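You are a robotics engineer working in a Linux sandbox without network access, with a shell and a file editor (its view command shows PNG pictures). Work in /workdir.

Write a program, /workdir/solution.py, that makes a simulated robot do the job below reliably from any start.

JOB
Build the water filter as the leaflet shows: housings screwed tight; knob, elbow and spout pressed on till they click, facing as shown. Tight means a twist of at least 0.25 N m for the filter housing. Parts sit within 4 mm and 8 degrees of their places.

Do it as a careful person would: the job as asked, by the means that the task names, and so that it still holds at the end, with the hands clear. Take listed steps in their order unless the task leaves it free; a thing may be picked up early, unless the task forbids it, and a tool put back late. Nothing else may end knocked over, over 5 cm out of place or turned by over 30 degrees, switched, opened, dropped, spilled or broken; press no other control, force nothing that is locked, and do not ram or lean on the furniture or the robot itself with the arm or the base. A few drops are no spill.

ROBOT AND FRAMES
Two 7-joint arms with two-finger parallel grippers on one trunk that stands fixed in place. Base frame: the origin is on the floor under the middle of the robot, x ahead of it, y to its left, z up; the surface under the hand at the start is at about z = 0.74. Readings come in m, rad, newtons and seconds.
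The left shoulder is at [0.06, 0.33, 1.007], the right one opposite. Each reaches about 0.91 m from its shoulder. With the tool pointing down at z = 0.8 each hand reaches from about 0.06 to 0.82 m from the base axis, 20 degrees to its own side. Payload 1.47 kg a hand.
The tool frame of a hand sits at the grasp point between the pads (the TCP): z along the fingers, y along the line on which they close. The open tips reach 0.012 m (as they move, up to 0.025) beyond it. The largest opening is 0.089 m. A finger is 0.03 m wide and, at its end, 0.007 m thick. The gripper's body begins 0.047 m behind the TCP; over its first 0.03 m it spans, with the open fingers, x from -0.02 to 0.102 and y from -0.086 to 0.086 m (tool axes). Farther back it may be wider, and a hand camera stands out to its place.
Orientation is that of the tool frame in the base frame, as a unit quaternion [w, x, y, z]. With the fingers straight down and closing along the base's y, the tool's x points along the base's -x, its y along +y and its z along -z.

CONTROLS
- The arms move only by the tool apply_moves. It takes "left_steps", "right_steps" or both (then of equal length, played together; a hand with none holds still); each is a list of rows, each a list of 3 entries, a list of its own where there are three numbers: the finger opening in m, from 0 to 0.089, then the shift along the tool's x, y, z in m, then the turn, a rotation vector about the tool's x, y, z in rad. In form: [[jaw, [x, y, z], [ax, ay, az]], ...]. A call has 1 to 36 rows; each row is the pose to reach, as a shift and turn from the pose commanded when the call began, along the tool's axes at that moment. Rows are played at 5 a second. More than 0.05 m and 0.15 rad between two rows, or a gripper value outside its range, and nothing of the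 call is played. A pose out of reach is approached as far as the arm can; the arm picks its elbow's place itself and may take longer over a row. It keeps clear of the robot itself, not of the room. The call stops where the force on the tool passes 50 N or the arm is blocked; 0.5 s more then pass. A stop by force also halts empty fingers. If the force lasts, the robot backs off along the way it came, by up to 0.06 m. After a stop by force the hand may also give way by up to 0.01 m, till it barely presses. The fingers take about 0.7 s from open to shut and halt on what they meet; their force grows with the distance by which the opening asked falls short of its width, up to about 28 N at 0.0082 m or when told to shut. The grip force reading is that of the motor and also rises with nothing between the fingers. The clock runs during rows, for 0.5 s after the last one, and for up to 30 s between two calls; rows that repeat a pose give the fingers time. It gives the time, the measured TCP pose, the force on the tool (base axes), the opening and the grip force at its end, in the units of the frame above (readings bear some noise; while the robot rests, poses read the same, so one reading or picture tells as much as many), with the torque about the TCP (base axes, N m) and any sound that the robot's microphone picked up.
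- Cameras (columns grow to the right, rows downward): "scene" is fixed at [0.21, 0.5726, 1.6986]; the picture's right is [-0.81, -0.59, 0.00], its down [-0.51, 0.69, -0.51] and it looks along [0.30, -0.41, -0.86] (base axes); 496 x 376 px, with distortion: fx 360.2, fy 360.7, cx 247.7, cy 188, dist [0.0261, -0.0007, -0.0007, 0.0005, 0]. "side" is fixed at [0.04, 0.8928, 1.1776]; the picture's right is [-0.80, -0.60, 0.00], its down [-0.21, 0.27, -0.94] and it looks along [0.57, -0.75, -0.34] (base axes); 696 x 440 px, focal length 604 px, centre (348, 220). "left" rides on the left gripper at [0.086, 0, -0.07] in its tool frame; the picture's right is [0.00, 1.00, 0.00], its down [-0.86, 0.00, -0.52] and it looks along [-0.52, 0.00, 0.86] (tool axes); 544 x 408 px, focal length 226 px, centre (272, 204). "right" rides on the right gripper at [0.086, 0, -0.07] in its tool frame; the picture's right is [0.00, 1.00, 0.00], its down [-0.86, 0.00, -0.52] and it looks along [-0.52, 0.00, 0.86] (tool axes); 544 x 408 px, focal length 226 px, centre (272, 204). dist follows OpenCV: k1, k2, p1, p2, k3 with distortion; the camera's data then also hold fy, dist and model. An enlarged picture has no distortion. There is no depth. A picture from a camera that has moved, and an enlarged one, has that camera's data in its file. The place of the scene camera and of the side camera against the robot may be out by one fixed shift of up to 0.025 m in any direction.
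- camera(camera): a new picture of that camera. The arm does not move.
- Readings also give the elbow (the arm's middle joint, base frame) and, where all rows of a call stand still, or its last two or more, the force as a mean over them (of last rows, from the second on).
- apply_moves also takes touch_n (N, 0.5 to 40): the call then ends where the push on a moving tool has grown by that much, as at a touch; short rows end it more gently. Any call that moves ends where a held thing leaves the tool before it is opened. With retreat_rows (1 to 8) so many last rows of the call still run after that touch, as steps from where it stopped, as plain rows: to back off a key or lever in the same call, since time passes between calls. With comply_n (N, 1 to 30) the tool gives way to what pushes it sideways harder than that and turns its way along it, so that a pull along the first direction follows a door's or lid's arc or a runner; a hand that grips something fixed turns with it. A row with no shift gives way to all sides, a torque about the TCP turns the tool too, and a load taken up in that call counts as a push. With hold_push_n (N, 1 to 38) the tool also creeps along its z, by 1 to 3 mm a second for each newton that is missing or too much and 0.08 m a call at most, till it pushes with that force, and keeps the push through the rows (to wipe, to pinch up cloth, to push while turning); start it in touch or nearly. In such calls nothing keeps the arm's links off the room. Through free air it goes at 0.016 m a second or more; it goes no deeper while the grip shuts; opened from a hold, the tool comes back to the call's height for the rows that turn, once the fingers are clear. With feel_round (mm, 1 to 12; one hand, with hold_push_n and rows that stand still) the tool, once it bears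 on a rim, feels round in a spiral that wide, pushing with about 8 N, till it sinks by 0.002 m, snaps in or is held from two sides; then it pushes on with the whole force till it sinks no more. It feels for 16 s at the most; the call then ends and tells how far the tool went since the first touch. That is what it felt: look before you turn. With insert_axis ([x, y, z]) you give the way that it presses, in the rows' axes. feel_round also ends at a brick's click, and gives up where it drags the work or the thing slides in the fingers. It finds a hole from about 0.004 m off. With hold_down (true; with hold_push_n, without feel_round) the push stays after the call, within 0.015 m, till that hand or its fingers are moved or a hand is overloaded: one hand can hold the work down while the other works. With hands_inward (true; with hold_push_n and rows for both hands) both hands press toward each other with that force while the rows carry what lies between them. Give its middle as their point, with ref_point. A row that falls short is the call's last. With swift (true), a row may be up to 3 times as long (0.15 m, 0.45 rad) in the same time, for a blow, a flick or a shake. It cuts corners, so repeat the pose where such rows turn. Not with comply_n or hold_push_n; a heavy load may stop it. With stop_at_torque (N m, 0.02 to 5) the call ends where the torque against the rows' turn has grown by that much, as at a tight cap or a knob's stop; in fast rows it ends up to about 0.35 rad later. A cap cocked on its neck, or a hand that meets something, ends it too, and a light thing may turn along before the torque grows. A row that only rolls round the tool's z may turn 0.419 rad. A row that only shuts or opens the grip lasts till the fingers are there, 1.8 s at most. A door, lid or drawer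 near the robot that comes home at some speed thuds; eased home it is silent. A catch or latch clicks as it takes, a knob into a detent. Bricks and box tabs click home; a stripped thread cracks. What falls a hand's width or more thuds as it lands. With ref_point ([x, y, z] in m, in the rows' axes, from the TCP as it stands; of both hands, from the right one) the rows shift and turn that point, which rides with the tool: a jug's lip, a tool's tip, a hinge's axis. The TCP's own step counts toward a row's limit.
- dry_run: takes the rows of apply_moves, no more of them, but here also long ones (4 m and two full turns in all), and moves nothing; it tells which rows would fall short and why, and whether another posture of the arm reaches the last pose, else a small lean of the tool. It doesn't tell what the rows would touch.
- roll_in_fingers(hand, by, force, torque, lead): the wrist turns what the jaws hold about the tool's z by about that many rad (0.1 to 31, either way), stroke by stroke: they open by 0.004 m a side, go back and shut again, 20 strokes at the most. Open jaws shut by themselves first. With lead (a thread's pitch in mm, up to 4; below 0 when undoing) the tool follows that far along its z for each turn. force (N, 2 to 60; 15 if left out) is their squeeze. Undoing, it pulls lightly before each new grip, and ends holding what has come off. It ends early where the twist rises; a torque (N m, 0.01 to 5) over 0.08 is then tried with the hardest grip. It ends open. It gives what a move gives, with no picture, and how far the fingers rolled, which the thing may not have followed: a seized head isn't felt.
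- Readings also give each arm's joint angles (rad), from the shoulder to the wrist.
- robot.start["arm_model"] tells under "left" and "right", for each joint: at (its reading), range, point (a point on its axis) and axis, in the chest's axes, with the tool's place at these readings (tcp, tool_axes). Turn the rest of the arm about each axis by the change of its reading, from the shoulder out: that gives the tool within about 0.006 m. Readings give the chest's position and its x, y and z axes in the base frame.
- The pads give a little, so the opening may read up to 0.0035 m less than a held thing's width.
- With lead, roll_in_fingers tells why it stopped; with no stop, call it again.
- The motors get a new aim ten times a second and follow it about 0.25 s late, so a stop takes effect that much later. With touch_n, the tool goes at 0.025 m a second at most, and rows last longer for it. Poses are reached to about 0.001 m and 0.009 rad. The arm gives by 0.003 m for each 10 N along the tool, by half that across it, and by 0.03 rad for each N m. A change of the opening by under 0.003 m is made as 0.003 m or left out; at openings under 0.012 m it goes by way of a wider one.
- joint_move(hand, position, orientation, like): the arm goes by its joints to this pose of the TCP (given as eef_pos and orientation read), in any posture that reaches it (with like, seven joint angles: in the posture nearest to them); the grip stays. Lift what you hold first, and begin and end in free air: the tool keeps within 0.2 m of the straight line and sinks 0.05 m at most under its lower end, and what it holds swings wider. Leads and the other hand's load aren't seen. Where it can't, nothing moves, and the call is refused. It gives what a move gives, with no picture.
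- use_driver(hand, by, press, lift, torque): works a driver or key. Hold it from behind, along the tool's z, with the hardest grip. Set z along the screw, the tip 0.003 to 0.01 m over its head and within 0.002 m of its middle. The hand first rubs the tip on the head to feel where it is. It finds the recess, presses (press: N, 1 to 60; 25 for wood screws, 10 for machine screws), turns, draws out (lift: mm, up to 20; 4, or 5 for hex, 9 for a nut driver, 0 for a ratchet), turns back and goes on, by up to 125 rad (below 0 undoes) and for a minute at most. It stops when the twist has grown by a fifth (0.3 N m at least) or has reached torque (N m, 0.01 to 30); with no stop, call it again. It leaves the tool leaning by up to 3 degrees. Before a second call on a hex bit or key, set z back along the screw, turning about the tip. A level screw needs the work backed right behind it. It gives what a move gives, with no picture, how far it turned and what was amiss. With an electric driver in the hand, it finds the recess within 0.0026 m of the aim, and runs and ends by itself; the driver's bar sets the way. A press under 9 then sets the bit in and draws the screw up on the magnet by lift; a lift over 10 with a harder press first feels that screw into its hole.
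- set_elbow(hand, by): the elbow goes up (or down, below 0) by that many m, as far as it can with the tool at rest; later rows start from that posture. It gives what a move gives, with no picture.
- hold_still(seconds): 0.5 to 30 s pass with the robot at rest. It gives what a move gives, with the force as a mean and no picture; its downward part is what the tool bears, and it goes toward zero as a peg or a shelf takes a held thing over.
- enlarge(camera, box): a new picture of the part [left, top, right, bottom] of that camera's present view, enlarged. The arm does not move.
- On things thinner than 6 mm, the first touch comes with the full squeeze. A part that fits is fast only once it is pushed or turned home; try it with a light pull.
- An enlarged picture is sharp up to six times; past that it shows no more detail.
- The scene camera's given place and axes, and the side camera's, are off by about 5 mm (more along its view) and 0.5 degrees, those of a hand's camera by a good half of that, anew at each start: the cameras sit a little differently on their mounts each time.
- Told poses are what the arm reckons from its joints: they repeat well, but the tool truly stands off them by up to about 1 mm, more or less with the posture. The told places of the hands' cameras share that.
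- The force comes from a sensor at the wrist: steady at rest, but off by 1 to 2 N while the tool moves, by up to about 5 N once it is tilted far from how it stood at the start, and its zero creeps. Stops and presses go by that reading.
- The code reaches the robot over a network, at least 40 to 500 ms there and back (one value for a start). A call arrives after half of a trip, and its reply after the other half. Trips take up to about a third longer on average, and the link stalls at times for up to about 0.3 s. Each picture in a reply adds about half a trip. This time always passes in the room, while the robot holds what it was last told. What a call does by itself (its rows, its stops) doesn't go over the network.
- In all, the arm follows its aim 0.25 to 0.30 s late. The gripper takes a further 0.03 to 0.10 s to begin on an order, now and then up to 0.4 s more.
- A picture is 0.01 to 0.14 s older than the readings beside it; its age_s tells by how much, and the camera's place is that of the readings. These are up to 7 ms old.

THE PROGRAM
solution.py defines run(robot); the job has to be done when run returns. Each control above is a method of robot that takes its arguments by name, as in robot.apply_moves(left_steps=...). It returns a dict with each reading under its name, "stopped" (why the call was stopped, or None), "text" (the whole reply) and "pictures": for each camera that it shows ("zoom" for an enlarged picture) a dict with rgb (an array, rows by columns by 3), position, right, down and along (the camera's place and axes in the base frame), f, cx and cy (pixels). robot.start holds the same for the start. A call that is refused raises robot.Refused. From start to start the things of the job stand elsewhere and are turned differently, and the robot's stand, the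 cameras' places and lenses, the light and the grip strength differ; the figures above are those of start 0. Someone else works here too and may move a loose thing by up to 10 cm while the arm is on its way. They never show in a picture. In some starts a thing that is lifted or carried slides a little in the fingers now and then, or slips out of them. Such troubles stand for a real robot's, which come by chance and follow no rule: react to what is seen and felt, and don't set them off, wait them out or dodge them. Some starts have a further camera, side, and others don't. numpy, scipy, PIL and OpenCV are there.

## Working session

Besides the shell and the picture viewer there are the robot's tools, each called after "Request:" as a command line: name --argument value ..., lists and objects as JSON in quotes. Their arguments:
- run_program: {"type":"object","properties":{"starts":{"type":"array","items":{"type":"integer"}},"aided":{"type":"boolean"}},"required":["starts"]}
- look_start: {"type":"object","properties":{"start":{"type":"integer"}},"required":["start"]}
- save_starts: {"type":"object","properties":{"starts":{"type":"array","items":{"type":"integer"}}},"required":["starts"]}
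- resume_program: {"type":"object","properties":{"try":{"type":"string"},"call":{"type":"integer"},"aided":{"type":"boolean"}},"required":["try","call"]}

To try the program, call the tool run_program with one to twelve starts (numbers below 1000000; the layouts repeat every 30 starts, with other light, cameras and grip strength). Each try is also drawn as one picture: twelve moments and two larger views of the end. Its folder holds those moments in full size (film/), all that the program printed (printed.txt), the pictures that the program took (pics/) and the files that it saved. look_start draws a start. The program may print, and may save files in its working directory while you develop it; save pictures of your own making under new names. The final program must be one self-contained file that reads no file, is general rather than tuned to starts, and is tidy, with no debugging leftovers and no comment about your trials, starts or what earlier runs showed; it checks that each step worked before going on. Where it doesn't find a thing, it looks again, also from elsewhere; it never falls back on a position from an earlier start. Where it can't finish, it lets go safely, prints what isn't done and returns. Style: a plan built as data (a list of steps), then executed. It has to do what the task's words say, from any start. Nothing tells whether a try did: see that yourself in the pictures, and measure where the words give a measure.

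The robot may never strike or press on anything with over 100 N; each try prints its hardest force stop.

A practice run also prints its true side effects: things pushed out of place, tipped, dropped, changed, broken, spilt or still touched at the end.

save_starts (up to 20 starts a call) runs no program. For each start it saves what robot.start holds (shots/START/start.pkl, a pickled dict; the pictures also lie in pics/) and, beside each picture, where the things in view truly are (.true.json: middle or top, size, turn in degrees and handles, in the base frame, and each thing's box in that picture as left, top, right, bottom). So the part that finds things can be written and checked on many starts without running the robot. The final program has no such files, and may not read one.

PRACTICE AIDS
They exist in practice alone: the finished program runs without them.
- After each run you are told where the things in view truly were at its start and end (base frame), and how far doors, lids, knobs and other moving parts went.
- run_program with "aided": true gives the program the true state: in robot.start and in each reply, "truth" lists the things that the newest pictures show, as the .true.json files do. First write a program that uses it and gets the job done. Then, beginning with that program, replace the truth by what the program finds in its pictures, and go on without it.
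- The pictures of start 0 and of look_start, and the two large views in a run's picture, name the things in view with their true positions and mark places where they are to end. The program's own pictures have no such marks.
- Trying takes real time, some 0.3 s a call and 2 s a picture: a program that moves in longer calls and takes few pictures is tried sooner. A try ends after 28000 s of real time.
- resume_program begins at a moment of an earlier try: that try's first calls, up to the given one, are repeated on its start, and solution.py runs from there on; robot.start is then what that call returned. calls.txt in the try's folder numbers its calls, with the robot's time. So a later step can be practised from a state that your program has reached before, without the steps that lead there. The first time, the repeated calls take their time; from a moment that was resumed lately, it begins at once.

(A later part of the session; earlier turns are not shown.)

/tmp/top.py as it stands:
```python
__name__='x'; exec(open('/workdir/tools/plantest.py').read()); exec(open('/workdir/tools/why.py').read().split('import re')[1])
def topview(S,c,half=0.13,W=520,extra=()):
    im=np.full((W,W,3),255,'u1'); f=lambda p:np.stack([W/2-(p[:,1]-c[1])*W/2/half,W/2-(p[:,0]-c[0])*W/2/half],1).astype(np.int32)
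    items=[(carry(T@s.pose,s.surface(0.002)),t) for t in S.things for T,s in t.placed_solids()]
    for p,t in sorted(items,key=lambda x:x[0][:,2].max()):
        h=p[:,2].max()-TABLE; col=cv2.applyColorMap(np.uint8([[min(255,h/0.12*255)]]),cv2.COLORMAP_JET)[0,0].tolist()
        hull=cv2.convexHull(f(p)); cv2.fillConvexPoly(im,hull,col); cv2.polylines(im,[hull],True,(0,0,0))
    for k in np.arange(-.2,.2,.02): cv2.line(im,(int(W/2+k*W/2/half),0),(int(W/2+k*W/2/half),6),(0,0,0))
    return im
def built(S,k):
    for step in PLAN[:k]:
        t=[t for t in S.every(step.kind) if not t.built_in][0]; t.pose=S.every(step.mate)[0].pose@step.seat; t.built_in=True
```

View /tmp/m.png

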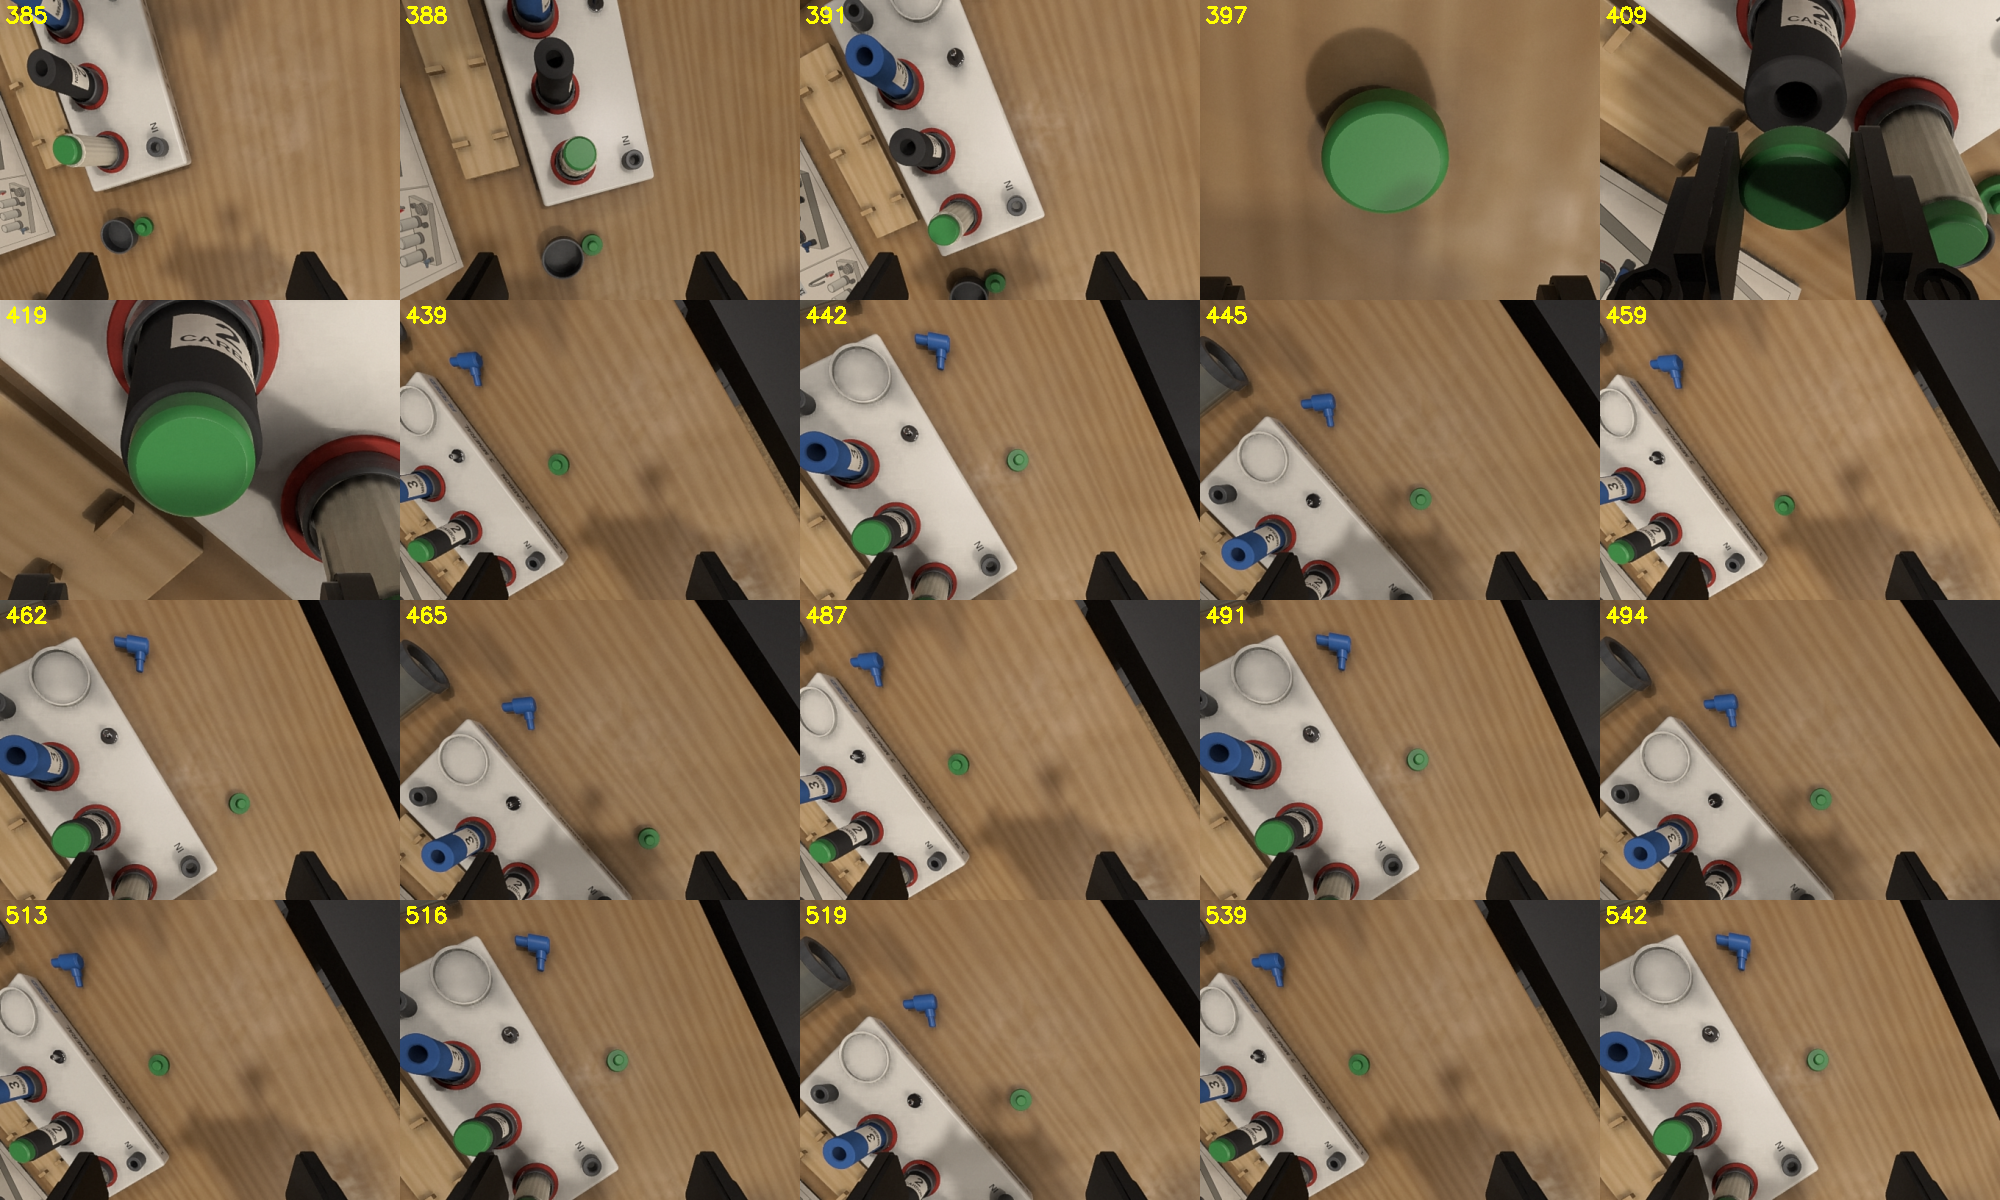

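```bash
cd /workdir && cat exp/lib0.py | head -40; echo ----; cat exp/e20.py | head -70; echo ----; cat exp/e19.py | head -60; cat exp/dbg.py | head -80; nproc
```

```text
import numpy as np, pickle, time, cv2
from PIL import Image
from scipy.spatial.transform import Rotation as Rot
np.set_printoptions(precision=4, suppress=True, linewidth=200)
def qR(q): return Rot.from_quat([q[1],q[2],q[3],q[0]]).as_matrix()
def Rq(R):
    x,y,z,w=Rot.from_matrix(R).as_quat(); return [float(w),float(x),float(y),float(z)]
def rot(axis,deg):
    a={'x':(1,0,0),'y':(0,1,0),'z':(0,0,1)}.get(axis,axis) if isinstance(axis,str) else axis
    a=np.array(a,float); return Rot.from_rotvec(a/np.linalg.norm(a)*np.radians(deg)).as_matrix()
DOWN=np.diag([-1.,1,-1])
def down(yaw=0,pitch=0): return rot('z',yaw)@DOWN@rot('y',pitch)
def proj(c,P):
    d=np.asarray(P)-np.array(c['position']); z=d@np.array(c['along'])
    return np.stack([c['f']*(d@np.array(c['right']))/z+c['cx'], c['f']*(d@np.array(c['down']))/z+c['cy']],-1)
class Arm:
    def __init__(s,robot,side):
        s.robot=robot; s.side=side; s.read(robot.start); s.jaw=0.089; s.n=0
    def read(s,r):
        s.r=r
        if s.side+'_eef_pos' in r:
            s.p=np.array(r[s.side+'_eef_pos']); s.R=qR(r[s.side+'_orientation']); s.w=r[s.side+'_grip_width']; s.F=np.array(r[s.side+'_wrist_force']); s.T=np.array(r[s.side+'_wrist_torque']); s.q=np.array(r[s.side+'_joint angles']); s.gf=r[s.side+'_gripper_force']
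        return r
    def rows(s,p,R,jaw,step,turn):
        d=s.R.T@(np.array(p)-s.p); v=Rot.from_matrix(s.R.T@R).as_rotvec()
        n=max(1,int(np.ceil(max(np.linalg.norm(d)/step,np.linalg.norm(v)/turn))))
        return [[jaw,(d*k/n).tolist(),(v*k/n).tolist()] for k in range(1,n+1)]
    def go(s,p=None,R=None,jaw=None,step=0.04,turn=0.14,say=False,hold=0,**kw):
        p=s.p if p is None else np.array(p,float); R=s.R if R is None else R
        if jaw is not None: s.jaw=jaw
        while True:
            rows=s.rows(p,R,s.jaw,step,turn); rows+= [rows[-1]]*hold
            t=time.time()
            r=s.read(s.robot.apply_moves(**{s.side+'_steps':rows[:36]},**kw))
            if say or r['stopped']: print(s.side,'go',p,'->',s.p,'w',s.w,'gf',s.gf,'F',s.F,'T',s.T,'stop',r['stopped'],s.extra(), 'real %.1f'%(time.time()-t))
            if len(rows)<=36 or r['stopped']: return r
    def extra(s):
        return [l for l in s.r['text'].split('\n') if not l.startswith(('left_','right_','chest','time'))]
    def grip(s,jaw,say=True):
        s.jaw=jaw; r=s.read(s.robot.apply_moves(**{s.side+'_steps':[[jaw,[0,0,0],[0,0,0]]]}))
----
CASES=[{'pos': (0.384, 0.003), 'side': 'left', 'kind': 'inlet elbow', 'things': [('base', [[1.0, 0.00236, 0.0, 0.5893], [-0.00236, 1.0, 0.0, 0.18658], [0.0, 0.0, 1.0, 0.74], [0.0, 0.0, 0.0, 1.0]]), ('sealing ring', [[0.70878, -0.70543, 0.0, 0.5892], [0.70543, 0.70878, 0.0, 0.10185], [0.0, 0.0, 1.0, 0.772], [0.0, 0.0, 0.0, 1.0]]), ('sealing ring', [[0.00236, -1.0, 0.0, 0.58802], [1.0, 0.00236, 0.0, 0.18742], [0.0, 0.0, 1.0, 0.772], [0.0, 0.0, 0.0, 1.0]]), ('sealing ring', [[-0.00236, 1.0, 0.0, 0.58925], [-1.0, -0.00236, 0.0, 0.27113], [0.0, 0.0, 1.0, 0.772], [0.0, 0.0, 0.0, 1.0]]), ('leaflet', [[0.99874, -0.05016, 0.0, 0.78929], [0.05016, 0.99874, 0.0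, 0.13467], [0.0, 0.0, 1.0, 0.74], [0.0, 0.0, 0.0, 1.0]]), ('spout', [[0.88979, 0.45637, 0.0, 0.66273], [-0.45637, 0.88979, 0.0, -0.17577], [0.0, 0.0, 1.0, 0.768], [0.0, 0.0, 0.0, 1.0]]), ('ring rack', [[0.99723, -0.0744, 0.0, 0.71419], [0.0744, 0.99723, 0.0, 0.16302], [-0.0, 0.0, 1.0, 0.74], [0.0, 0.0, 0.0, 1.0]]), ('spout stand', [[0.89068, 0.45463, 0.0, 0.66325], [-0.45463, 0.89068, 0.0, -0.17613], [0.0, 0.0, 1.0, 0.74], [0.0, 0.0, 0.0, 1.0]]), ('end plug', [[0.96531, 0.2611, 0.0, 0.58875], [-0.2611, 0.96531, 0.0, 0.1855], [0.0, 0.0, 1.0, 0.838], [0.0, 0.0, 0.0, 1.0]]), ('blue cartridge', [[0.8672, -0.49795, 0.0, 0.58762], [0.49795, 0.8672, 0.0, 0.10013], [0.0, 0.0, 1.0, 0.772], [0.0, 0.0, 0.0, 1.0]]), ('inlet elbow', [[-0.0, 0.0, -1.0, 0.421], [-0.98325, 0.18224, 0.0, -0.00174], [0.18224, 0.98325, 0.0, 0.74949], [0.0, 0.0, 0.0, 1.0]]), ('tap knob', [[0.8672, -0.49795, 0.0, 0.5178], [0.49795, 0.8672, 0.0, 0.10175], [0.0, 0.0, 1.0, 0.7765], [0.0, 0.0, 0.0, 1.0]]), ('black cartridge', [[0.8672, -0.49795, 0.0, 0.58907], [0.49795, 0.8672, 0.0, 0.18727], [0.0, 0.0, 1.0, 0.772], [0.0, 0.0, 0.0, 1.0]]), ('filter housing', [[0.50204, -0.86484, 0.0, 0.5895], [0.86484, 0.50204, 0.0, 0.27158], [0.0, 0.0, 1.0, 0.776], [0.0, 0.0, 0.0, 1.0]]), ('filter housing', [[0.50204, -0.86484, 0.0, 0.5893], [0.86484, 0.50204, 0.0, 0.18658], [0.0, 0.0, 1.0, 0.776], [0.0, 0.0, 0.0, 1.0]]), ('drip cup', [[1.0, 0.0, 0.0, 0.41489], [0.0, 1.0, 0.0, 0.11595], [0.0, 0.0, 1.0, 0.74], [0.0, 0.0, 0.0, 1.0]]), ('end plug', [[0.49795, 0.8672, 0.0, 0.58762], [-0.8672, 0.49795, 0.0, 0.09945], [0.0, 0.0, 1.0, 0.838], [0.0, 0.0, 0.0, 1.0]]), ('white cartridge', [[0.2611, -0.96531, 0.0, 0.58942], [0.96531, 0.2611, 0.0, 0.27192], [0.0, 0.0, 1.0, 0.772], [0.0, 0.0, 0.0, 1.0]]), ('filter housing', [[-0.00236, 1.0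, 0.0, 0.5891], [-1.0, -0.00236, 0.0, 0.10158], [0.0, 0.0, 1.0, 0.776], [0.0, 0.0, 0.0, 1.0]]), ('end plug', [[1.0, 0.00236, 0.0, 0.58864], [-0.00236, 1.0, 0.0, 0.26986], [0.0, 0.0, 1.0, 0.838], [0.0, 0.0, 0.0, 1.0]]), ('drip grate', [[1.0, 0.0, 0.0, 0.51192], [0.0, 1.0, 0.0, 0.4287], [0.0, 0.0, 1.0, 0.74], [0.0, 0.0, 0.0, 1.0]])], 'depth': 0.016}, {'pos': (0.342, -0.376), 'side': 'left', 'kind': 'filter housing', 'things': [('base', [[1.0, -0.00081, 0.0, 0.59017], [0.00081, 1.0, 0.0, 0.03437], [-0.0, 0.0, 1.0, 0.74], [0.0, 0.0, 0.0, 1.0]]), ('sealing ring', [[0.70768, 0.70653, 0.0, 0.59062], [-0.70653, 0.70768, 0.0, 0.11827], [0.0, 0.0, 1.0, 0.772], [0.0, 0.0, 0.0, 1.0]]), ('sealing ring', [[0.49929, -0.86643, 0.0, 0.58897], [0.86643, 0.49929, 0.0, -0.05028], [0.0, 0.0, 1.0, 0.772], [0.0, 0.0, 0.0, 1.0]]), ('sealing ring', [[0.50071, 0.86562, 0.0, 0.58979], [-0.86562, 0.50071, 0.0, 0.03364], [0.0, 0.0, 1.0, 0.772], [0.0, 0.0, 0.0, 1.0]]), ('leaflet', [[0.99884, 0.04808, 0.0, 0.79373], [-0.04808, 0.99884, 0.0, 0.04176], [0.0, 0.0, 1.0, 0.74], [0.0, 0.0, 0.0, 1.0]]), ('spout', [[0.99986, -0.00857, -0.0147, 0.62071], [0.00864, 0.99995, 0.00455, -0.33803], [0.01466, -0.00468, 0.99988, 0.768], [0.0, 0.0, 0.0, 1.0]]), ('ring rack', [[0.99999, -0.00527, 0.0, 0.70007], [0.00527, 0.99999, 0.0, -0.05201], [-0.0, 0.0, 1.0, 0.74], [0.0, 0.0, 0.0, 1.0]]), ('spout stand', [[0.99991, -0.01372, 0.0, 0.62032], [0.01372, 0.99991, 0.0, -0.33774], [0.0, 0.0, 1.0, 0.74], [0.0, 0.0, 0.0, 1.0]]), ('white cartridge', [[0.96571, -0.25961, 0.0, 0.58967], [0.25961, 0.96571, 0.0, 0.11972], [0.0, 0.0, 1.0, 0.772], [0.0, 0.0, 0.0, 1.0]]), ('inlet elbow', [[0.16338, 0.96594, -0.20067, 0.58679], [0.03347, 0.19786, 0.97966, -0.30818], [0.986, -0.16677, 0.0, 0.76119], [0.0, 0.0, 0.0, 1.0]]), ('tap knob',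 [[1.0, 0.0, 0.0, 0.73473], [0.0, 1.0, 0.0, -0.21759], [0.0, 0.0, 1.0, 0.74], [0.0, 0.0, 0.0, 1.0]]), ('blue cartridge', [[0.96614, 0.25803, 0.0, 0.5885], [-0.25803, 0.96614, 0.0, -0.05117], [0.0, 0.0, 1.0, 0.772], [0.0, 0.0, 0.0, 1.0]]), ('black cartridge', [[0.86643, 0.49929, 0.0, 0.58847], [-0.49929, 0.86643, 0.0, 0.03416], [0.0, 0.0, 1.0, 0.772], [0.0, 0.0, 0.0, 1.0]]), ('end plug', [[0.86562, -0.50071, 0.0, 0.59155], [0.50071, 0.86562, 0.0, -0.05026], [0.0, 0.0, 1.0, 0.838], [0.0, 0.0, 0.0, 1.0]]), ('end plug', [[0.70768, 0.70653, 0.0, 0.58842], [-0.70653, 0.70768, 0.0, 0.03363], [0.0, 0.0, 1.0, 0.838], [0.0, 0.0, 0.0, 1.0]]), ('filter housing', [[0.02347, -0.61147, -0.79092, 0.40636], [-0.01814, -0.79126, 0.6112, -0.43129], [-0.99956, 0.0, -0.02967, 0.7689], [0.0, 0.0, 0.0, 1.0]]), ('end plug', [[0.96614, 0.25803, 0.0, 0.58861], [-0.25803, 0.96614, 0.0, 0.11887], [0.0, 0.0, 1.0, 0.838], [0.0, 0.0, 0.0, 1.0]]), ('drip cup', [[1.0, 0.0, 0.0, 0.6239], [0.0, 1.0, 0.0, 0.32885], [0.0, 0.0, 1.0, 0.74], [0.0, 0.0, 0.0, 1.0]]), ('filter housing', [[-0.86562, 0.50071, 0.0, 0.59017], [-0.50071, -0.86562, 0.0, 0.03437], [0.0, 0.0, 1.0, 0.776], [0.0, 0.0, 0.0, 1.0]]), ('filter housing', [[-0.96614, -0.25803, 0.0, 0.5901], [0.25803, -0.96614, 0.0, 0.11937], [0.0, 0.0, 1.0, 0.776], [0.0, 0.0, 0.0, 1.0]]), ('drip grate', [[1.0, 0.0, 0.0, 0.34577], [0.0, 1.0, 0.0, 0.08988], [0.0, 0.0, 1.0, 0.74], [0.0, 0.0, 0.0, 1.0]])], 'depth': 0}, {'pos': (0.5, -0.311), 'side': 'right', 'kind': 'filter housing', 'things': [('base', [[1.0, -0.00243, 0.0, 0.58809], [0.00243, 1.0, 0.0, 0.13542], [0.0, 0.0, 1.0, 0.74], [0.0, 0.0, 0.0, 1.0]]), ('sealing ring', [[0.96655, 0.25647, 0.0, 0.58751], [-0.25647, 0.96655, 0.0, 0.04826], [0.0, 0.0, 1.0, 0.772], [0.0, 0.0, 0.0, 1.0]]), ('sealing ring', [[-0.85513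, 0.50457, -0.11904, 0.58727], [-0.50735, -0.8617, -0.00786, 0.21835], [-0.10654, 0.05367, 0.99286, 0.77336], [0.0, 0.0, 0.0, 1.0]]), ('sealing ring', [[-0.49789, 0.86724, 0.0, 0.58815], [-0.86724, -0.49789, 0.0, 0.1341], [0.0, 0.0, 1.0, 0.772], [0.0, 0.0, 0.0, 1.0]]), ('leaflet', [[0.99687, 0.07903, 0.0, 0.78117], [-0.07903, 0.99687, 0.0, 0.15525], [0.0, 0.0, 1.0, 0.74], [0.0, 0.0, 0.0, 1.0]]), ('spout', [[0.99998, -0.0037, -0.00573, 0.65848], [0.00368, 0.99999, -0.00293, -0.23369], [0.00574, 0.00291, 0.99998, 0.768], [0.0, 0.0, 0.0, 1.0]]), ('ring rack', [[0.99915, -0.04112, 0.0, 0.70349], [0.04112, 0.99915, 0.0, 0.15875], [-0.0, 0.0, 1.0, 0.74], [0.0, 0.0, 0.0, 1.0]]), ('spout stand', [[1.0, 0.00253, 0.0, 0.65796], [-0.00253, 1.0, 0.0, -0.2338], [0.0, 0.0, 1.0, 0.74], [0.0, 0.0, 0.0, 1.0]]), ('inlet elbow', [[-0.1134, -0.67049, 0.7332, 0.40254], [-0.12227, -0.72293, -0.68001, -0.30333], [0.986, -0.16677, 0.0, 0.74949], [0.0, 0.0, 0.0, 1.0]]), ('end plug', [[0.70882, 0.70539, 0.0, 0.58796], [-0.70539, 0.70882, 0.0, 0.05045], [0.0, 0.0, 1.0, 0.838], [0.0, 0.0, 0.0, 1.0]]), ('end plug', [[1.0, -0.00243, 0.0, 0.58811], [0.00243, 1.0, 0.0, 0.13562], [0.0, 0.0, 1.0, 0.838], [0.0, 0.0, 0.0, 1.0]]), ('white cartridge', [[0.86724, 0.49789, 0.0, 0.5876], [-0.49789, 0.86724, 0.0, 0.21924], [0.0, 0.0, 1.0, 0.772], [0.0, 0.0, 0.0, 1.0]]), ('black cartridge', [[0.96655, 0.25647, 0.0, 0.58776], [-0.25647, 0.96655, 0.0, 0.13542], [0.0, 0.0, 1.0, 0.772], [0.0, 0.0, 0.0, 1.0]]), ('filter housing', [[0.49789, -0.86724, 0.0, 0.58788], [0.86724, 0.49789, 0.0, 0.22042], [0.0, 0.0, 1.0, 0.776], [0.0, 0.0, 0.0, 1.0]]), ('filter housing', [[0.02514, -0.53083, -0.8471, 0.57174], [-0.01575, -0.84748, 0.5306, -0.35635], [-0.99956, 0.0, -0.02967, 0.7689], [0.0, 0.0, 0.0, 1.0]]), ('filter housing',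 [[-0.02573, 0.49781, 0.8669, 0.50478], [0.01477, 0.86729, -0.49759, -0.14111], [-0.99956, 0.0, -0.02967, 0.7689], [0.0, 0.0, 0.0, 1.0]]), ('tap knob', [[1.0, 0.0, 0.0, 0.81356], [0.0, 1.0, 0.0, -0.17036], [0.0, 0.0, 1.0, 0.74], [0.0, 0.0, 0.0, 1.0]]), ('end plug', [[0.96655, 0.25647, 0.0, 0.58714], [-0.25647, 0.96655, 0.0, 0.22057], [0.0, 0.0, 1.0, 0.838], [0.0, 0.0, 0.0, 1.0]]), ('drip cup', [[1.0, 0.0, 0.0, 0.69874], [0.0, 1.0, 0.0, 0.4048], [0.0, 0.0, 1.0, 0.74], [0.0, 0.0, 0.0, 1.0]]), ('blue cartridge', [[0.96529, -0.26117, 0.0, 0.58921], [0.26117, 0.96529, 0.0, 0.05115], [0.0, 0.0, 1.0, 0.772], [0.0, 0.0, 0.0, 1.0]]), ('drip grate', [[1.0, 0.0, 0.0, 0.46405], [0.0, 1.0, 0.0, 0.372], [0.0, 0.0, 1.0, 0.74], [0.0, 0.0, 0.0, 1.0]])], 'depth': 0}]

KINDS={k.name:k for k in [BASE,RING,PLUG,HOUSING,KNOB,ELBOW,CUP,GRATE,SPOUT,RACK,STAND,LEAFLET,*CARTRIDGES.values()]}
_sr=Hand.short_row
def _short(self,poses):
    r=_sr(self,poses); P=np.array(poses)[:,:3,3]; print('dry',len(poses),r,P.min(0).round(2),P.max(0).round(2)); return r
Hand.short_row=_short
def run(robot):
    w=Worker(robot)
    for c in CASES:
        hand=w.hands[c['side']=='right']
        if np.linalg.norm(hand.pose[:2,3]-c['pos'])<0.01: break
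    for h in w.hands: h.home=h.pose if h is not hand else h.home
    w.scene.things=[Thing(KINDS[k],np.array(T)) for k,T in c['things']]
    thing=min(w.scene.every(KINDS[c['kind']]),key=lambda t:np.linalg.norm(t.middle-hand.pose[:3,3]))
    hand.held=thing; hand.hold=inverse(hand.pose)@raised(thing.pose,0.035); hand.jaw=0.0
    i=CASES.index(c)
    if i==0: goal=raised(w.scene.every(BASE)[0].pose@PLAN[13].seat,0.0013+0.016+HOVER)@inverse(hand.hold)
    else:
        spot,yaw=[None,((0.4,-0.225),-135),((0.37,0.0),-149)][i]
        goal=min((shift(*spot,TABLE+HOVER)@turn(Z,y*DEG)@inverse(hand.hold) for y in range(360)),key=lambda T:abs(wrapped(heading(-T[:3,0])-yaw*DEG)))
    print(i,hand.joints,goal[:3,3])
    print('long rows',hand.first_miss([raised(hand.aim,0.035),goal]))
    try: w.fly(hand,goal)
    except Trouble as t: print(t)
    print('off',mm(goal[:3,3]-hand.pose[:3,3]),hand.joints)
----

# practice only: let go of parts on the way, to exercise the recovery
_drop = dict(rng=None, done=set(), now=None)
def _release(hand):
    jaw = hand.jaw
    hand.set_jaw(min(hand.opening + 0.03, WIDEST)); hand.play([hand.aim]*3); hand.set_jaw(0); hand.slipped = True
    log('FORCED DROP', hand.held.kind.name, hand.pose[:3,3])
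def _lift(old, self, hand):
    old(self, hand)
    if _drop['rng'] is None: _drop['rng'] = np.random.default_rng(int(abs(hand.pose[1,3])*1e7))
    rng, thing = _drop['rng'], hand.held
    if id(thing) in _drop['done']: return
    _drop['done'].add(id(thing))
    if rng.random() < (1 if thing.kind is SPOUT else 0.3 if thing.kind in (CUP, GRATE) else 0.08):
        f = rng.uniform(-0.25, 0.9)
        if f < 0: _release(hand); self.check_hold(hand)
        else: _drop['now'] = f
_wrap(Worker, 'lift', _lift)
def _fly(old, self, hand, goal, jaw=None):
    if hand.held and _drop['now'] is not None:
        poses = Room(self.scene, [hand.held]).path(hand, goal, max(jaw or 0, hand.opening))
        hand.play(poses[:int(_drop['now']*len(poses))+1]); _drop['now'] = None
        _release(hand); self.check_hold(hand)
    return old(self, hand, goal, jaw)
_wrap(Worker, 'fly', _fly)


# ---- development hooks
import pickle, time, glob, os, traceback
np.set_printoptions(precision=4, suppress=True, linewidth=250)
_views = []; _log = open('log.txt', 'w'); _state = dict(calls=0, t=0, truth=None, known={})
def log(*a): print('[%d %.0fs]' % (_state['calls'], _state['t']), *a, file=_log, flush=True)
_print = print
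def print(*a, **k):
    if 'file' not in k: log('PRINT', *a)
    _print(*a, **k)
def mm(v): return (np.asarray(v)*1000).round(1)
_oldpic = Hand.picture
def _pic(self, box):
    v = _oldpic(self, box)
    _views.append(None); v.number = len(_views)
    w = _state.get('worker')
    pickle.dump(dict(side=self.side, opening=v.opening, lens=self.lens_error, offset=self.offset, wood=self.wood, truth=_state['truth'], call=_state['calls'],
        held=self.held and self.held.kind.name, hold=self.hold, things=w and [(t.kind.name, t.pose, t.built_in) for t in w.scene.things],
        pic=dict(rgb=(v.rgb*255).round().astype('u1'), position=v.told[:3,3], right=v.told[:3,0], down=v.told[:3,1], along=v.told[:3,2], f=v.focal, cx=v.principal[0]+.5, cy=v.principal[1]+.5)), open('v%03d.pkl' % v.number, 'wb'))
    return v
Hand.picture = _pic
_oldread = Hand.read
def _read(self, reply):
    r = _oldread(self, reply)
    if reply is not self.robot.start:
        _state['calls'] += 1; _state['text'] = reply['text']
        _state['t'] = reply.get('time', _state['t'])
        if reply.get('truth'): _state['truth'] = reply['truth']
        if self.side + '_eef_pos' in reply:
            extra = [l for l in reply['text'].split('\n')[1:] if any(k in l for k in ('reach', 'sound', 'heard', 'click', 'felt', 'feel', 'rolled', 'thud', 'since'))]
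            st = str(reply['stopped'] or '').replace('the force on the tool changed by as much as was asked', 'TOUCH')[:90]
            log('  .', self.side[0], self.pose[:3,3], 'w%.1f' % (self.opening*1000), 'F', self.force.round(1), 'J3 %.1f J7 %.1f E%.2f' % (self.joints[2], self.joints[6], self.elbow[2]), st, *[e[:170] for e in extra])
    return r
Hand.read = _read
def _wrap(cls, name, show):
    old = getattr(cls, name)
    def new(self, *a, **k):
        return show(old, self, *a, **k)
    setattr(cls, name, new)
_oldlocate = locate
def locate(kind, T, views, spans, screens=(), pivot=None):
    R, s = _oldlocate(kind, T, views, spans, screens, pivot)
    if len(views) <= 2 and _state.get('surveyed'):
        log('locate v%d' % views[0].number, kind.name, 'HELD' if pivot is not None else '', 'sup %.2f col %.2f' % (s, colour_fit(kind, R, views, screens) if kind.colours else 0), 'moved', mm(carry(R, kind.centre)-carry(T, kind.centre)), (T[:3,:3]@rotation_vector(T, R)/DEG).round(1), _truth(kind, R))
    return R, s
def _truth(kind, T):
    c = carry(T, kind.centre); ts = [t for t in _state['truth'] or [] if t['name'] == kind.name]
    if not ts: return ''
    t = min(ts, key=lambda t: np.linalg.norm(t['centre']-c)); return 'TRUTH-est %s tilt %s yaw %s' % (mm(t['centre']-c), t['tilt'], t['yaw'])
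def _held(old, self, hand, view):
    b = hand.hold; s = old(self, hand, view); c = hand.held.kind.centre
    log('held v%d' % view.number, hand.held.kind.name, s, 'moved', mm(carry(hand.hold, c)-carry(b, c)), (b[:3,:3]@rotation_vector(b, hand.hold)/DEG).round(1), _truth(hand.held.kind, hand.held.pose)); return s
_wrap(Worker, 'sight_held', _held)
def _cal(old, self, hand, base):
    s = old(self, hand, base); L = hand.lens_error
    log('calibrated', hand.side, s[:3,3], mm(L[:3,3]), mm(rotation_vector(np.eye(4), L))); return s
_wrap(Worker, 'calibrate', _cal)
def _survey(old, self):
    r = old(self); _state['surveyed'] = True; log('SCENE', [(t.kind.name[:8], t.middle.round(3).tolist()) for t in self.scene.things]); return r
_wrap(Worker, 'survey', _survey)
def _lower(old, self, hand, T, depth):
    r = old(self, hand, T, depth); log('LOWERED', hand.held.kind.name, bool(r), mm(hand.pose[:3,3]-T[:3,3])); return r
_wrap(Worker, 'lower', _lower)
def describe(m):
    if not m: return 'none'
    h=m.hold; P=m.thing.pose@h; G=m.target.pose@h
    f=lambda T:'yaw%d lean%d'%(heading(-T[:3,0])/DEG,angle_between(T[:3,2],-Z)/DEG)
    return '%s %s c%.1f g%.1f w%.0f p%d [%s>%s] to %s'%(m.thing.kind.name,m.hand.side[0],m.cost,m.grip.cost,m.grip.width*1000,m.grip.pitch,f(P),f(G),m.target.pose[:3,3].round(3))
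def _take(old, self, move, **k):
    log('TAKE', move.thing.middle.round(3), describe(move)); return old(self, move, **k)
_wrap(Worker, 'approach', _take)
def _init(old, self, robot):
    _state['worker'] = self; _print(os.getcwd()); old(self, robot)
_wrap(Worker, '__init__', _init)
def _claim(old, self, wanted, finds, *a):
    r = old(self, wanted, finds, *a)
    log('claim', ' | '.join('%s %.2f %s z%.1f' % (f.kind.name[:9], f.score, carry(f.pose, f.kind.centre).round(3), f.pose[2,2]) for f in sorted(finds, key=lambda f: -f.score) if f.score > 0.25), 'LEFT', [t.kind.name for t in r]); return r
_wrap(Scene, 'claim', _claim)

2
```

```bash
cd /workdir && sed -n 1,130p src/50_motion.py; cat src/20_hand_model.py; ls tools
```

```text
# ---------------------------------------------------------------- moving

DOWNWARD = np.diag([-1.0, 1.0, -1.0, 1.0])
ROLL_LIMIT = 148 * DEG
ELBOW_UP = [-0.6, -0.5, 0.0, 2.3, 0.0, 1.35, -1.85]


def tool_pose(position, yaw):
    """Fingers straight down; at yaw 0 the camera is on the robot's side of them."""
    return pose(position) @ turn(Z, yaw) @ DOWNWARD


def drawn_back(T, height):
    """The tool at a height over T, come half from above and half along its fingers."""
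    way = Z - T[:3, 2]
    return pose(way * height / way[2]) @ T


def dot(a, b):
    return (a * b).sum(-1, keepdims=True)


class Hand:
    """One arm with its gripper and camera.

    pose is where the tool is, and aim where it was last sent: rows count from the aim.
    """

    def __init__(self, robot, side):
        self.robot, self.side = robot, side
        self.sign = 1 if side == "left" else -1
        self.model = robot.start["arm_model"][side]
        self.chest = pose(robot.start["chest position"], np.transpose(robot.start["chest axes"]))
        self.shoulder, self.home = carry(self.chest, self.model["point"][0]), self.tool_at(ELBOW_UP)
        self.offset, self.lens_error, self.wood = np.eye(4), np.eye(4), None
        self.held, self.hold, self.grip = None, None, None
        self.shunned, self.clicked, self.slipped = [], False, False
        self.read(robot.start)
        self.aim, self.jaw, self.free_force = self.pose, min(self.opening, WIDEST), self.force

    def read(self, reply):
        if self.side + "_eef_pos" in reply:
            axes = Rotation.from_quat(np.roll(reply[self.side + "_orientation"], -1)).as_matrix()
            self.pose = self.offset @ pose(reply[self.side + "_eef_pos"], axes)
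            self.opening = reply[self.side + "_grip_width"]
            self.force = np.array(reply[self.side + "_wrist_force"])
            self.joints, self.elbow = reply[self.side + "_joint angles"], reply[self.side + "_elbow"]
        if "held thing left the tool" in str(reply["stopped"]):
            self.slipped = True
        self.clicked = (self.clicked or "heard: snap" in reply["text"]) and "heard: pop" not in reply["text"]
        if self.held:
            self.held.pose = self.pose @ self.hold
        return reply

    def correct_by(self, offset):
        """Shift this arm's reckoning, so that both arms agree on where things are."""
        self.pose, self.aim, self.offset = offset @ self.pose, offset @ self.aim, offset @ self.offset

    def posture(self, T):
        """The wrist's middle as seen from the shoulder, its way outward, and the last joint's roll."""
        x, z = T[..., :3, 0], T[..., :3, 2]
        flange = T[..., :3, 3] - WRIST_BACK * z - self.shoulder
        outward = unit(flange - z * dot(flange, z))
        roll = np.arctan2(dot(np.cross(outward, x), z), dot(outward, x))[..., 0]
        return flange - WRIST_ASIDE * outward, outward, roll

    def with_roll(self, position, z, roll):
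        outward = self.posture(frame(position, z, (0.3, 0.5, 0.8)))[1]
        return frame(position, z, outward) @ turn(Z, roll)

    def stretch(self, T):
        return np.linalg.norm(self.posture(T)[0], axis=-1) / (UPPER_ARM + FOREARM)

    def strain(self, T):
        """How awkward poses are for the arm; infinite where they are out of reach."""
        wrist, _, roll = self.posture(T)
        stretch, near = self.stretch(T), np.hypot(wrist[..., 0], wrist[..., 1])
        across = np.linalg.norm(wrist + 2 * self.shoulder[1] * Y, axis=-1)
        cost = (3 * ramp(stretch, 0.9, 0.975) ** 2 + 8 * ramp(stretch, 0.42, 0.26) ** 2 + 2 * ramp(near, 0.22, 0.13)
                + 4 * ramp(across, 0.45, 0.27) ** 2 + ramp(abs(roll), 2.0, ROLL_LIMIT))
        for failed in self.shunned:
            alike = np.abs(T - failed)
            cost = cost + 6 * ((alike[..., :3].max((-1, -2)) < 0.4) & (alike[..., :2, 3].max(-1) < 0.04))
        beyond = (stretch > 0.975) | (near < 0.13) | (across < 0.27) | (wrist[..., 0] < 0.06) | (abs(roll) > ROLL_LIMIT)
        return np.where(beyond, np.inf, cost)

    def twisted(self, limit):
        """Whether the elbow or the wrist has drifted from its usual way by more than the limit (rad)."""
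        return abs(self.joints[2]) > limit or abs(self.joints[4]) > 2 * limit or self.joints[5] < 0.2

    def between(self, A, B, step=0.048, swing=0.145):
        """Poses from A to B, B included, that never roll the wrist through its stop."""
        first, last = self.posture(A)[2], self.posture(B)[2]
        if A is self.aim:
            first = wrapped(first + self.sign * self.joints[6]) - self.sign * self.joints[6]
        axis, lean = unit(np.cross(A[:3, 2], B[:3, 2])), angle_between(A[:3, 2], B[:3, 2])
        count = max(1, int(np.ceil(distance(A, B) / step)))
        while True:
            poses = [self.with_roll(A[:3, 3] + s * (B[:3, 3] - A[:3, 3]),
                                    carry(turn(axis, s * lean), A[:3, 2]), first + s * (last - first))
                     for s in np.arange(1, count + 1) / count]
            worst = max(np.linalg.norm(rotation_vector(P, Q)) for P, Q in zip([A] + poses, poses))
            if worst <= swing or count > 80:
                return poses
            count = max(count + 1, int(count * min(worst / swing, 2)))

    def steps(self, poses):
        back = inverse(self.aim)
        rows = [[self.jaw, (back @ T)[:3, 3].tolist(), rotation_vector(self.aim, T).tolist()] for T in poses]
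        return {self.side + "_steps": rows}

    def short_row(self, poses):
        """Try poses without moving; gives the number, from 1, of the first that the arm would not get to, or None."""
        try:
            short = re.search(r"fall short: row (\d+)", self.robot.dry_run(**self.steps(poses[:36]))["text"])
        except self.robot.Refused:
            return None
        return short and int(short[1])

    def first_miss(self, stops):
        """Try a way without moving; gives the index of the first stop that the arm would not get to, or None."""
        legs = [self.between(A, B, 0.15, 0.7) for A, B in zip([self.aim] + stops, stops)]
        row = self.short_row(sum(legs, []))
        return row and int(np.searchsorted(np.cumsum([len(leg) for leg in legs]), row))

    def play(self, poses, **options):
        """Go through the poses, in as many calls as they need; gives why it stopped, or None."""
        while poses:
# ---------------------------------------------------------------- the hand's own shape

WIDEST = 0.089
PAD_HALF = 0.015
CAMERA_MOUNT = pose((0.086, 0, -0.07), np.array([[0, -0.8551, -0.5185], [1, 0, 0], [0, -0.5185, 0.8551]]))
WRIST_BACK, WRIST_ASIDE, UPPER_ARM, FOREARM = 0.247, 0.076, 0.2976, 0.351


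def tip_reach(opening):
    """How far the fingertips stand beyond the TCP; they swing on links of 55 mm."""
    return np.sqrt(0.055 ** 2 - (opening / 2 - 0.009) ** 2) - 0.0305


def finger_solids(opening):
    half, tip = opening / 2 / MM, tip_reach(opening) / MM
    return [block for side in (-1, 1) for block in (
        Block((-15, 15), (side * half, side * (half + 7)), (tip - 38, tip)),
        Block((-12, 12), (side * half, side * (half + 18)), (tip - 40, tip - 7)),
        Block((-17, 17), (side * max(half - 12, 0), side * (half + 20)), (-50, tip - 37)),
        Block((-9, 9), (side * half, side * (half + 43)), (-85, tip - 52)))]


HAND_BODY = [Block((-22, 22), (-51, 51), (-80, -47)),
             Block((-36, 36), (-52, 52), (-170, -80)),
             Block((-52, -25), (-18, 18), (-120, -76)),
             Block((70, 108), (-20, 20), (-92, -54)),
             Block((30, 90), (-8, 8), (-130, -80)),
             Tube(48, -300, -150)]


build.sh
cal_left.pkl
cal_right.pkl
ctx.sh
drops.py
endpics.py
evalheld.py
evalheld2.py
evalport.py
evalreview.py
evalring.py
evalscene.py
fk.py
heldstats.py
hover.py
lib.py
meas.py
meas2.py
meas3.py
meas4.py
meas_base.py
mont.py
ortho0.py
plantest.py
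raw.py
resurvey.py
show.py
slides.py
spoutcases.py
stats.py
stray.py
sub.py
top.py
why.py
```

```bash
cd /workdir && cp -r src /tmp/src_032; cp solution.py /tmp/solution_032.py; cat tools/build.sh tools/lib.py; head -50 tools/plantest.py; head -40 tools/drops.py; ls shots | head -40 | tr '\n' ' '
```

```text
#!/bin/bash
# usage: build.sh [extra files...]  -> solution.py
cd /workdir; cat src/*.py "$@" > solution.py; python3 -m py_compile solution.py && rm -rf __pycache__
import sys, os, glob, pickle, time, json
os.environ['OMP_NUM_THREADS']='1'; os.environ['OPENBLAS_NUM_THREADS']='1'
src=''.join(open(f).read() for f in sorted(glob.glob('/workdir/src/*.py')))
exec(compile(src,'src','exec'))
np.set_printoptions(precision=4, suppress=True, linewidth=200)
class FakeRobot:
    def __init__(s,n): s.start=pickle.load(open(f'/workdir/shots/{n%30}/start.pkl','rb'))
def load_view(path,hands):
    d=pickle.load(open(path,'rb')); h=hands[d['side']]; h.opening=d['opening']
    v=View(h,d['pic']); v.saved=d; return v
def load_run(dirn,n):
    r=FakeRobot(n); hands={s:Hand(r,s) for s in ('left','right')}
    return hands,[load_view(f,hands) for f in sorted(glob.glob(dirn+'/v*.pkl'))]
def survey_dir(n): return '/workdir/runs/%s_start%d'%('011' if n==0 else '012',n)
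def bgr(v): return cv2.cvtColor((v.rgb*255).astype('u1'),cv2.COLOR_RGB2BGR)
def draw(v,things,scale=1,img=None,col=(0,255,0),screens=()):
    if img is None: img=cv2.resize(bgr(v),None,fx=scale,fy=scale,interpolation=cv2.INTER_CUBIC)
    for kind,T in things:
        m=v.visible_edges(T,kind,screens)
        for p in m.pixels: cv2.circle(img,(int(round(((p[0]+.5)*scale-.5)*16)),int(round(((p[1]+.5)*scale-.5)*16))),int(16*0.8),col,-1,cv2.LINE_AA,4)
    return img
def montage(imgs,cols,path,scale=1):
    h=max(i.shape[0] for i in imgs); w=max(i.shape[1] for i in imgs); rows=(len(imgs)+cols-1)//cols
    out=np.zeros((rows*h,cols*w,3),'u1')
    for k,i in enumerate(imgs): out[k//cols*h:k//cols*h+i.shape[0],k%cols*w:k%cols*w+i.shape[1]]=i
    cv2.imwrite(path,cv2.resize(out,None,fx=scale,fy=scale,interpolation=cv2.INTER_AREA))
KINDS={k.name:k for k in [BASE,RING,PLUG,HOUSING,KNOB,ELBOW,CUP,GRATE,SPOUT,RACK,STAND,LEAFLET,*CARTRIDGES.values()]}
def load_scene(n):
    d={}
    for f in glob.glob('/workdir/exp/scenes*.pkl'): d.update(pickle.load(open(f,'rb')))
    S=Scene(); S.things=[Thing(KINDS[k],T) for k,T in d[n]]; r=FakeRobot(n)
    return S,[Hand(r,s) for s in ('left','right')]
def describe(m):
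    if not m: return 'none'
    h=m.hold; G=m.target.pose@h
    f=lambda T:'yaw%d lean%d'%(heading(-T[:3,0])/DEG,angle_between(T[:3,2],-Z)/DEG)
    return '%s c%.1f w%.0f p%d>%s z%.1f %s'%(m.hand.side[0],m.cost,m.grip.width*1000,m.grip.pitch,f(G),m.target.pose[2,2],m.target.pose[:2,3].round(2))
def restore(v,hands):
    """scene and hand state as they were when the view was taken"""
    d=v.saved; h=hands[d['side']]; h.lens_error=d['lens']; h.offset=d.get('offset',np.eye(4)); h.wood=d['wood']
    S=Scene()
    for t in d['things']:
        if t[0] in KINDS: S.things.append(Thing(KINDS[t[0]],t[1])); S.things[-1].built_in=len(t)>2 and t[2]
    for h_ in S.every(HOUSING):
        for t in S.things: t.fast|=bool(h_.built_in and t.built_in and np.linalg.norm((t.middle-h_.middle)[:2])<0.01)
    return S
# plantest.py run:start ...  plans the whole job on the surveyed scene
exec(open('/workdir/tools/lib.py').read())
import re
def first_scene(run,n):
    hands={s:Hand(FakeRobot(n),s) for s in ('left','right')}
    k=int(re.search(r'locate v(\d+)',open(f'/workdir/runs/{run}_start{n}/log.txt').read())[1])
    v=load_view(f'/workdir/runs/{run}_start{n}/v{k:03d}.pkl',hands); S=restore(v,hands)
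    if int(run)<20:
        for t in S.every(SPOUT): t.pose=t.pose@shift(z=3*MM)
    return S,list(hands.values())
def target_of(S,step):
    mate=S.every(step.mate)[0]
    return Target(raised(mate.pose @ step.seat, step.short * MM), mate, step.short*MM, step.depth * MM, step.fix is screw_on)
if __name__=='__main__':
  for a in sys.argv[1:]:
    run,n=a.split(':'); S,hands=first_scene(run,int(n)); t00=time.time(); moves=0; out=[]
    for step in PLAN:
        t0=time.time(); loose=[t for t in S.every(step.kind) if not t.built_in]
        if not loose: out.append('missing '+step.words); continue
        target=target_of(S,step)
        route=min((find_route(hands,t,target,S) for t in loose),key=route_cost); moves+=len(route)
        if not route or len(route)>2 or max(m.cost for m in route)>9 or time.time()-t0>12: out.append('%s %.0fs: '%(step.words[:8]+step.words[-11:-5],time.time()-t0)+(' ; '.join(map(describe,route)) or 'NONE'))
        t=route[0].thing if route else loose[0]
        t.pose=target.mate.pose@step.seat; t.built_in=True
    print('==',a,moves,'moves %.0fs'%(time.time()-t00),*['\n   '+o for o in out],sep=' ',flush=True)
# drops.py seed count : random resting poses near the base / anywhere, is there a route?
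__name__='x'; exec(open('/workdir/tools/top.py').read())
rng=np.random.default_rng(int(sys.argv[1]))
scenes=[('019',n) for n in range(10,20)]
for _ in range(int(sys.argv[2])):
    run,n=scenes[rng.integers(len(scenes))]; S,H=first_scene(run,n); k=int(rng.integers(len(PLAN))); step=PLAN[k]
    try: built(S,k); t=[t for t in S.every(step.kind) if not t.built_in][0]
    except Exception: continue
    seat=target_of(S,step).pose; a=t.middle
    for _ in range(200):
        s=rng.choice([0,1,rng.random()]); p=a+(seat[:3,3]-a)*s+np.append(rng.normal(0,0.05,2),0)
        ri=rng.integers(len(t.kind.rests)); t.pose=shift(p[0],p[1],S.floor(p))@turn(Z,rng.random()*6.28)@t.kind.rests[ri]
        if p[0]>0.25 and all(max(overlap(t,o),overlap(o,t))<0.8*MM for o in S.things if o is not t) and len({S.floor(q) for q in t.middle+0.008*around(np.arange(4)*1.57)})==1: break
    t0=time.time(); r=find_route(H,t,target_of(S,step),S)
    gap=sorted((min(s.depth(carry(inverse(T@s.pose),t.cloud)).min() for T,s in o.placed_solids()),o.kind.name) for o in S.things if o is not t)[:2]
    print('OK  ' if r else 'NONE',n,k,t.kind.name,'rest',ri,t.middle.round(3).tolist(),'%.0fs'%(time.time()-t0),[(g[1][:6],round(g[0]*1000)) for g in gap],[describe(m)[:22] for m in r],flush=True)
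    if not r: pickle.dump((run,n,k,t.pose),open('/tmp/drop_%s_%d_%d.pkl'%(sys.argv[1],n,k),'wb'))
0 1 10 11 12 13 14 15 16 17 18 19 2 20 21 22 23 24 25 26 27 28 29 3 4 5 6 7 8 9 
```

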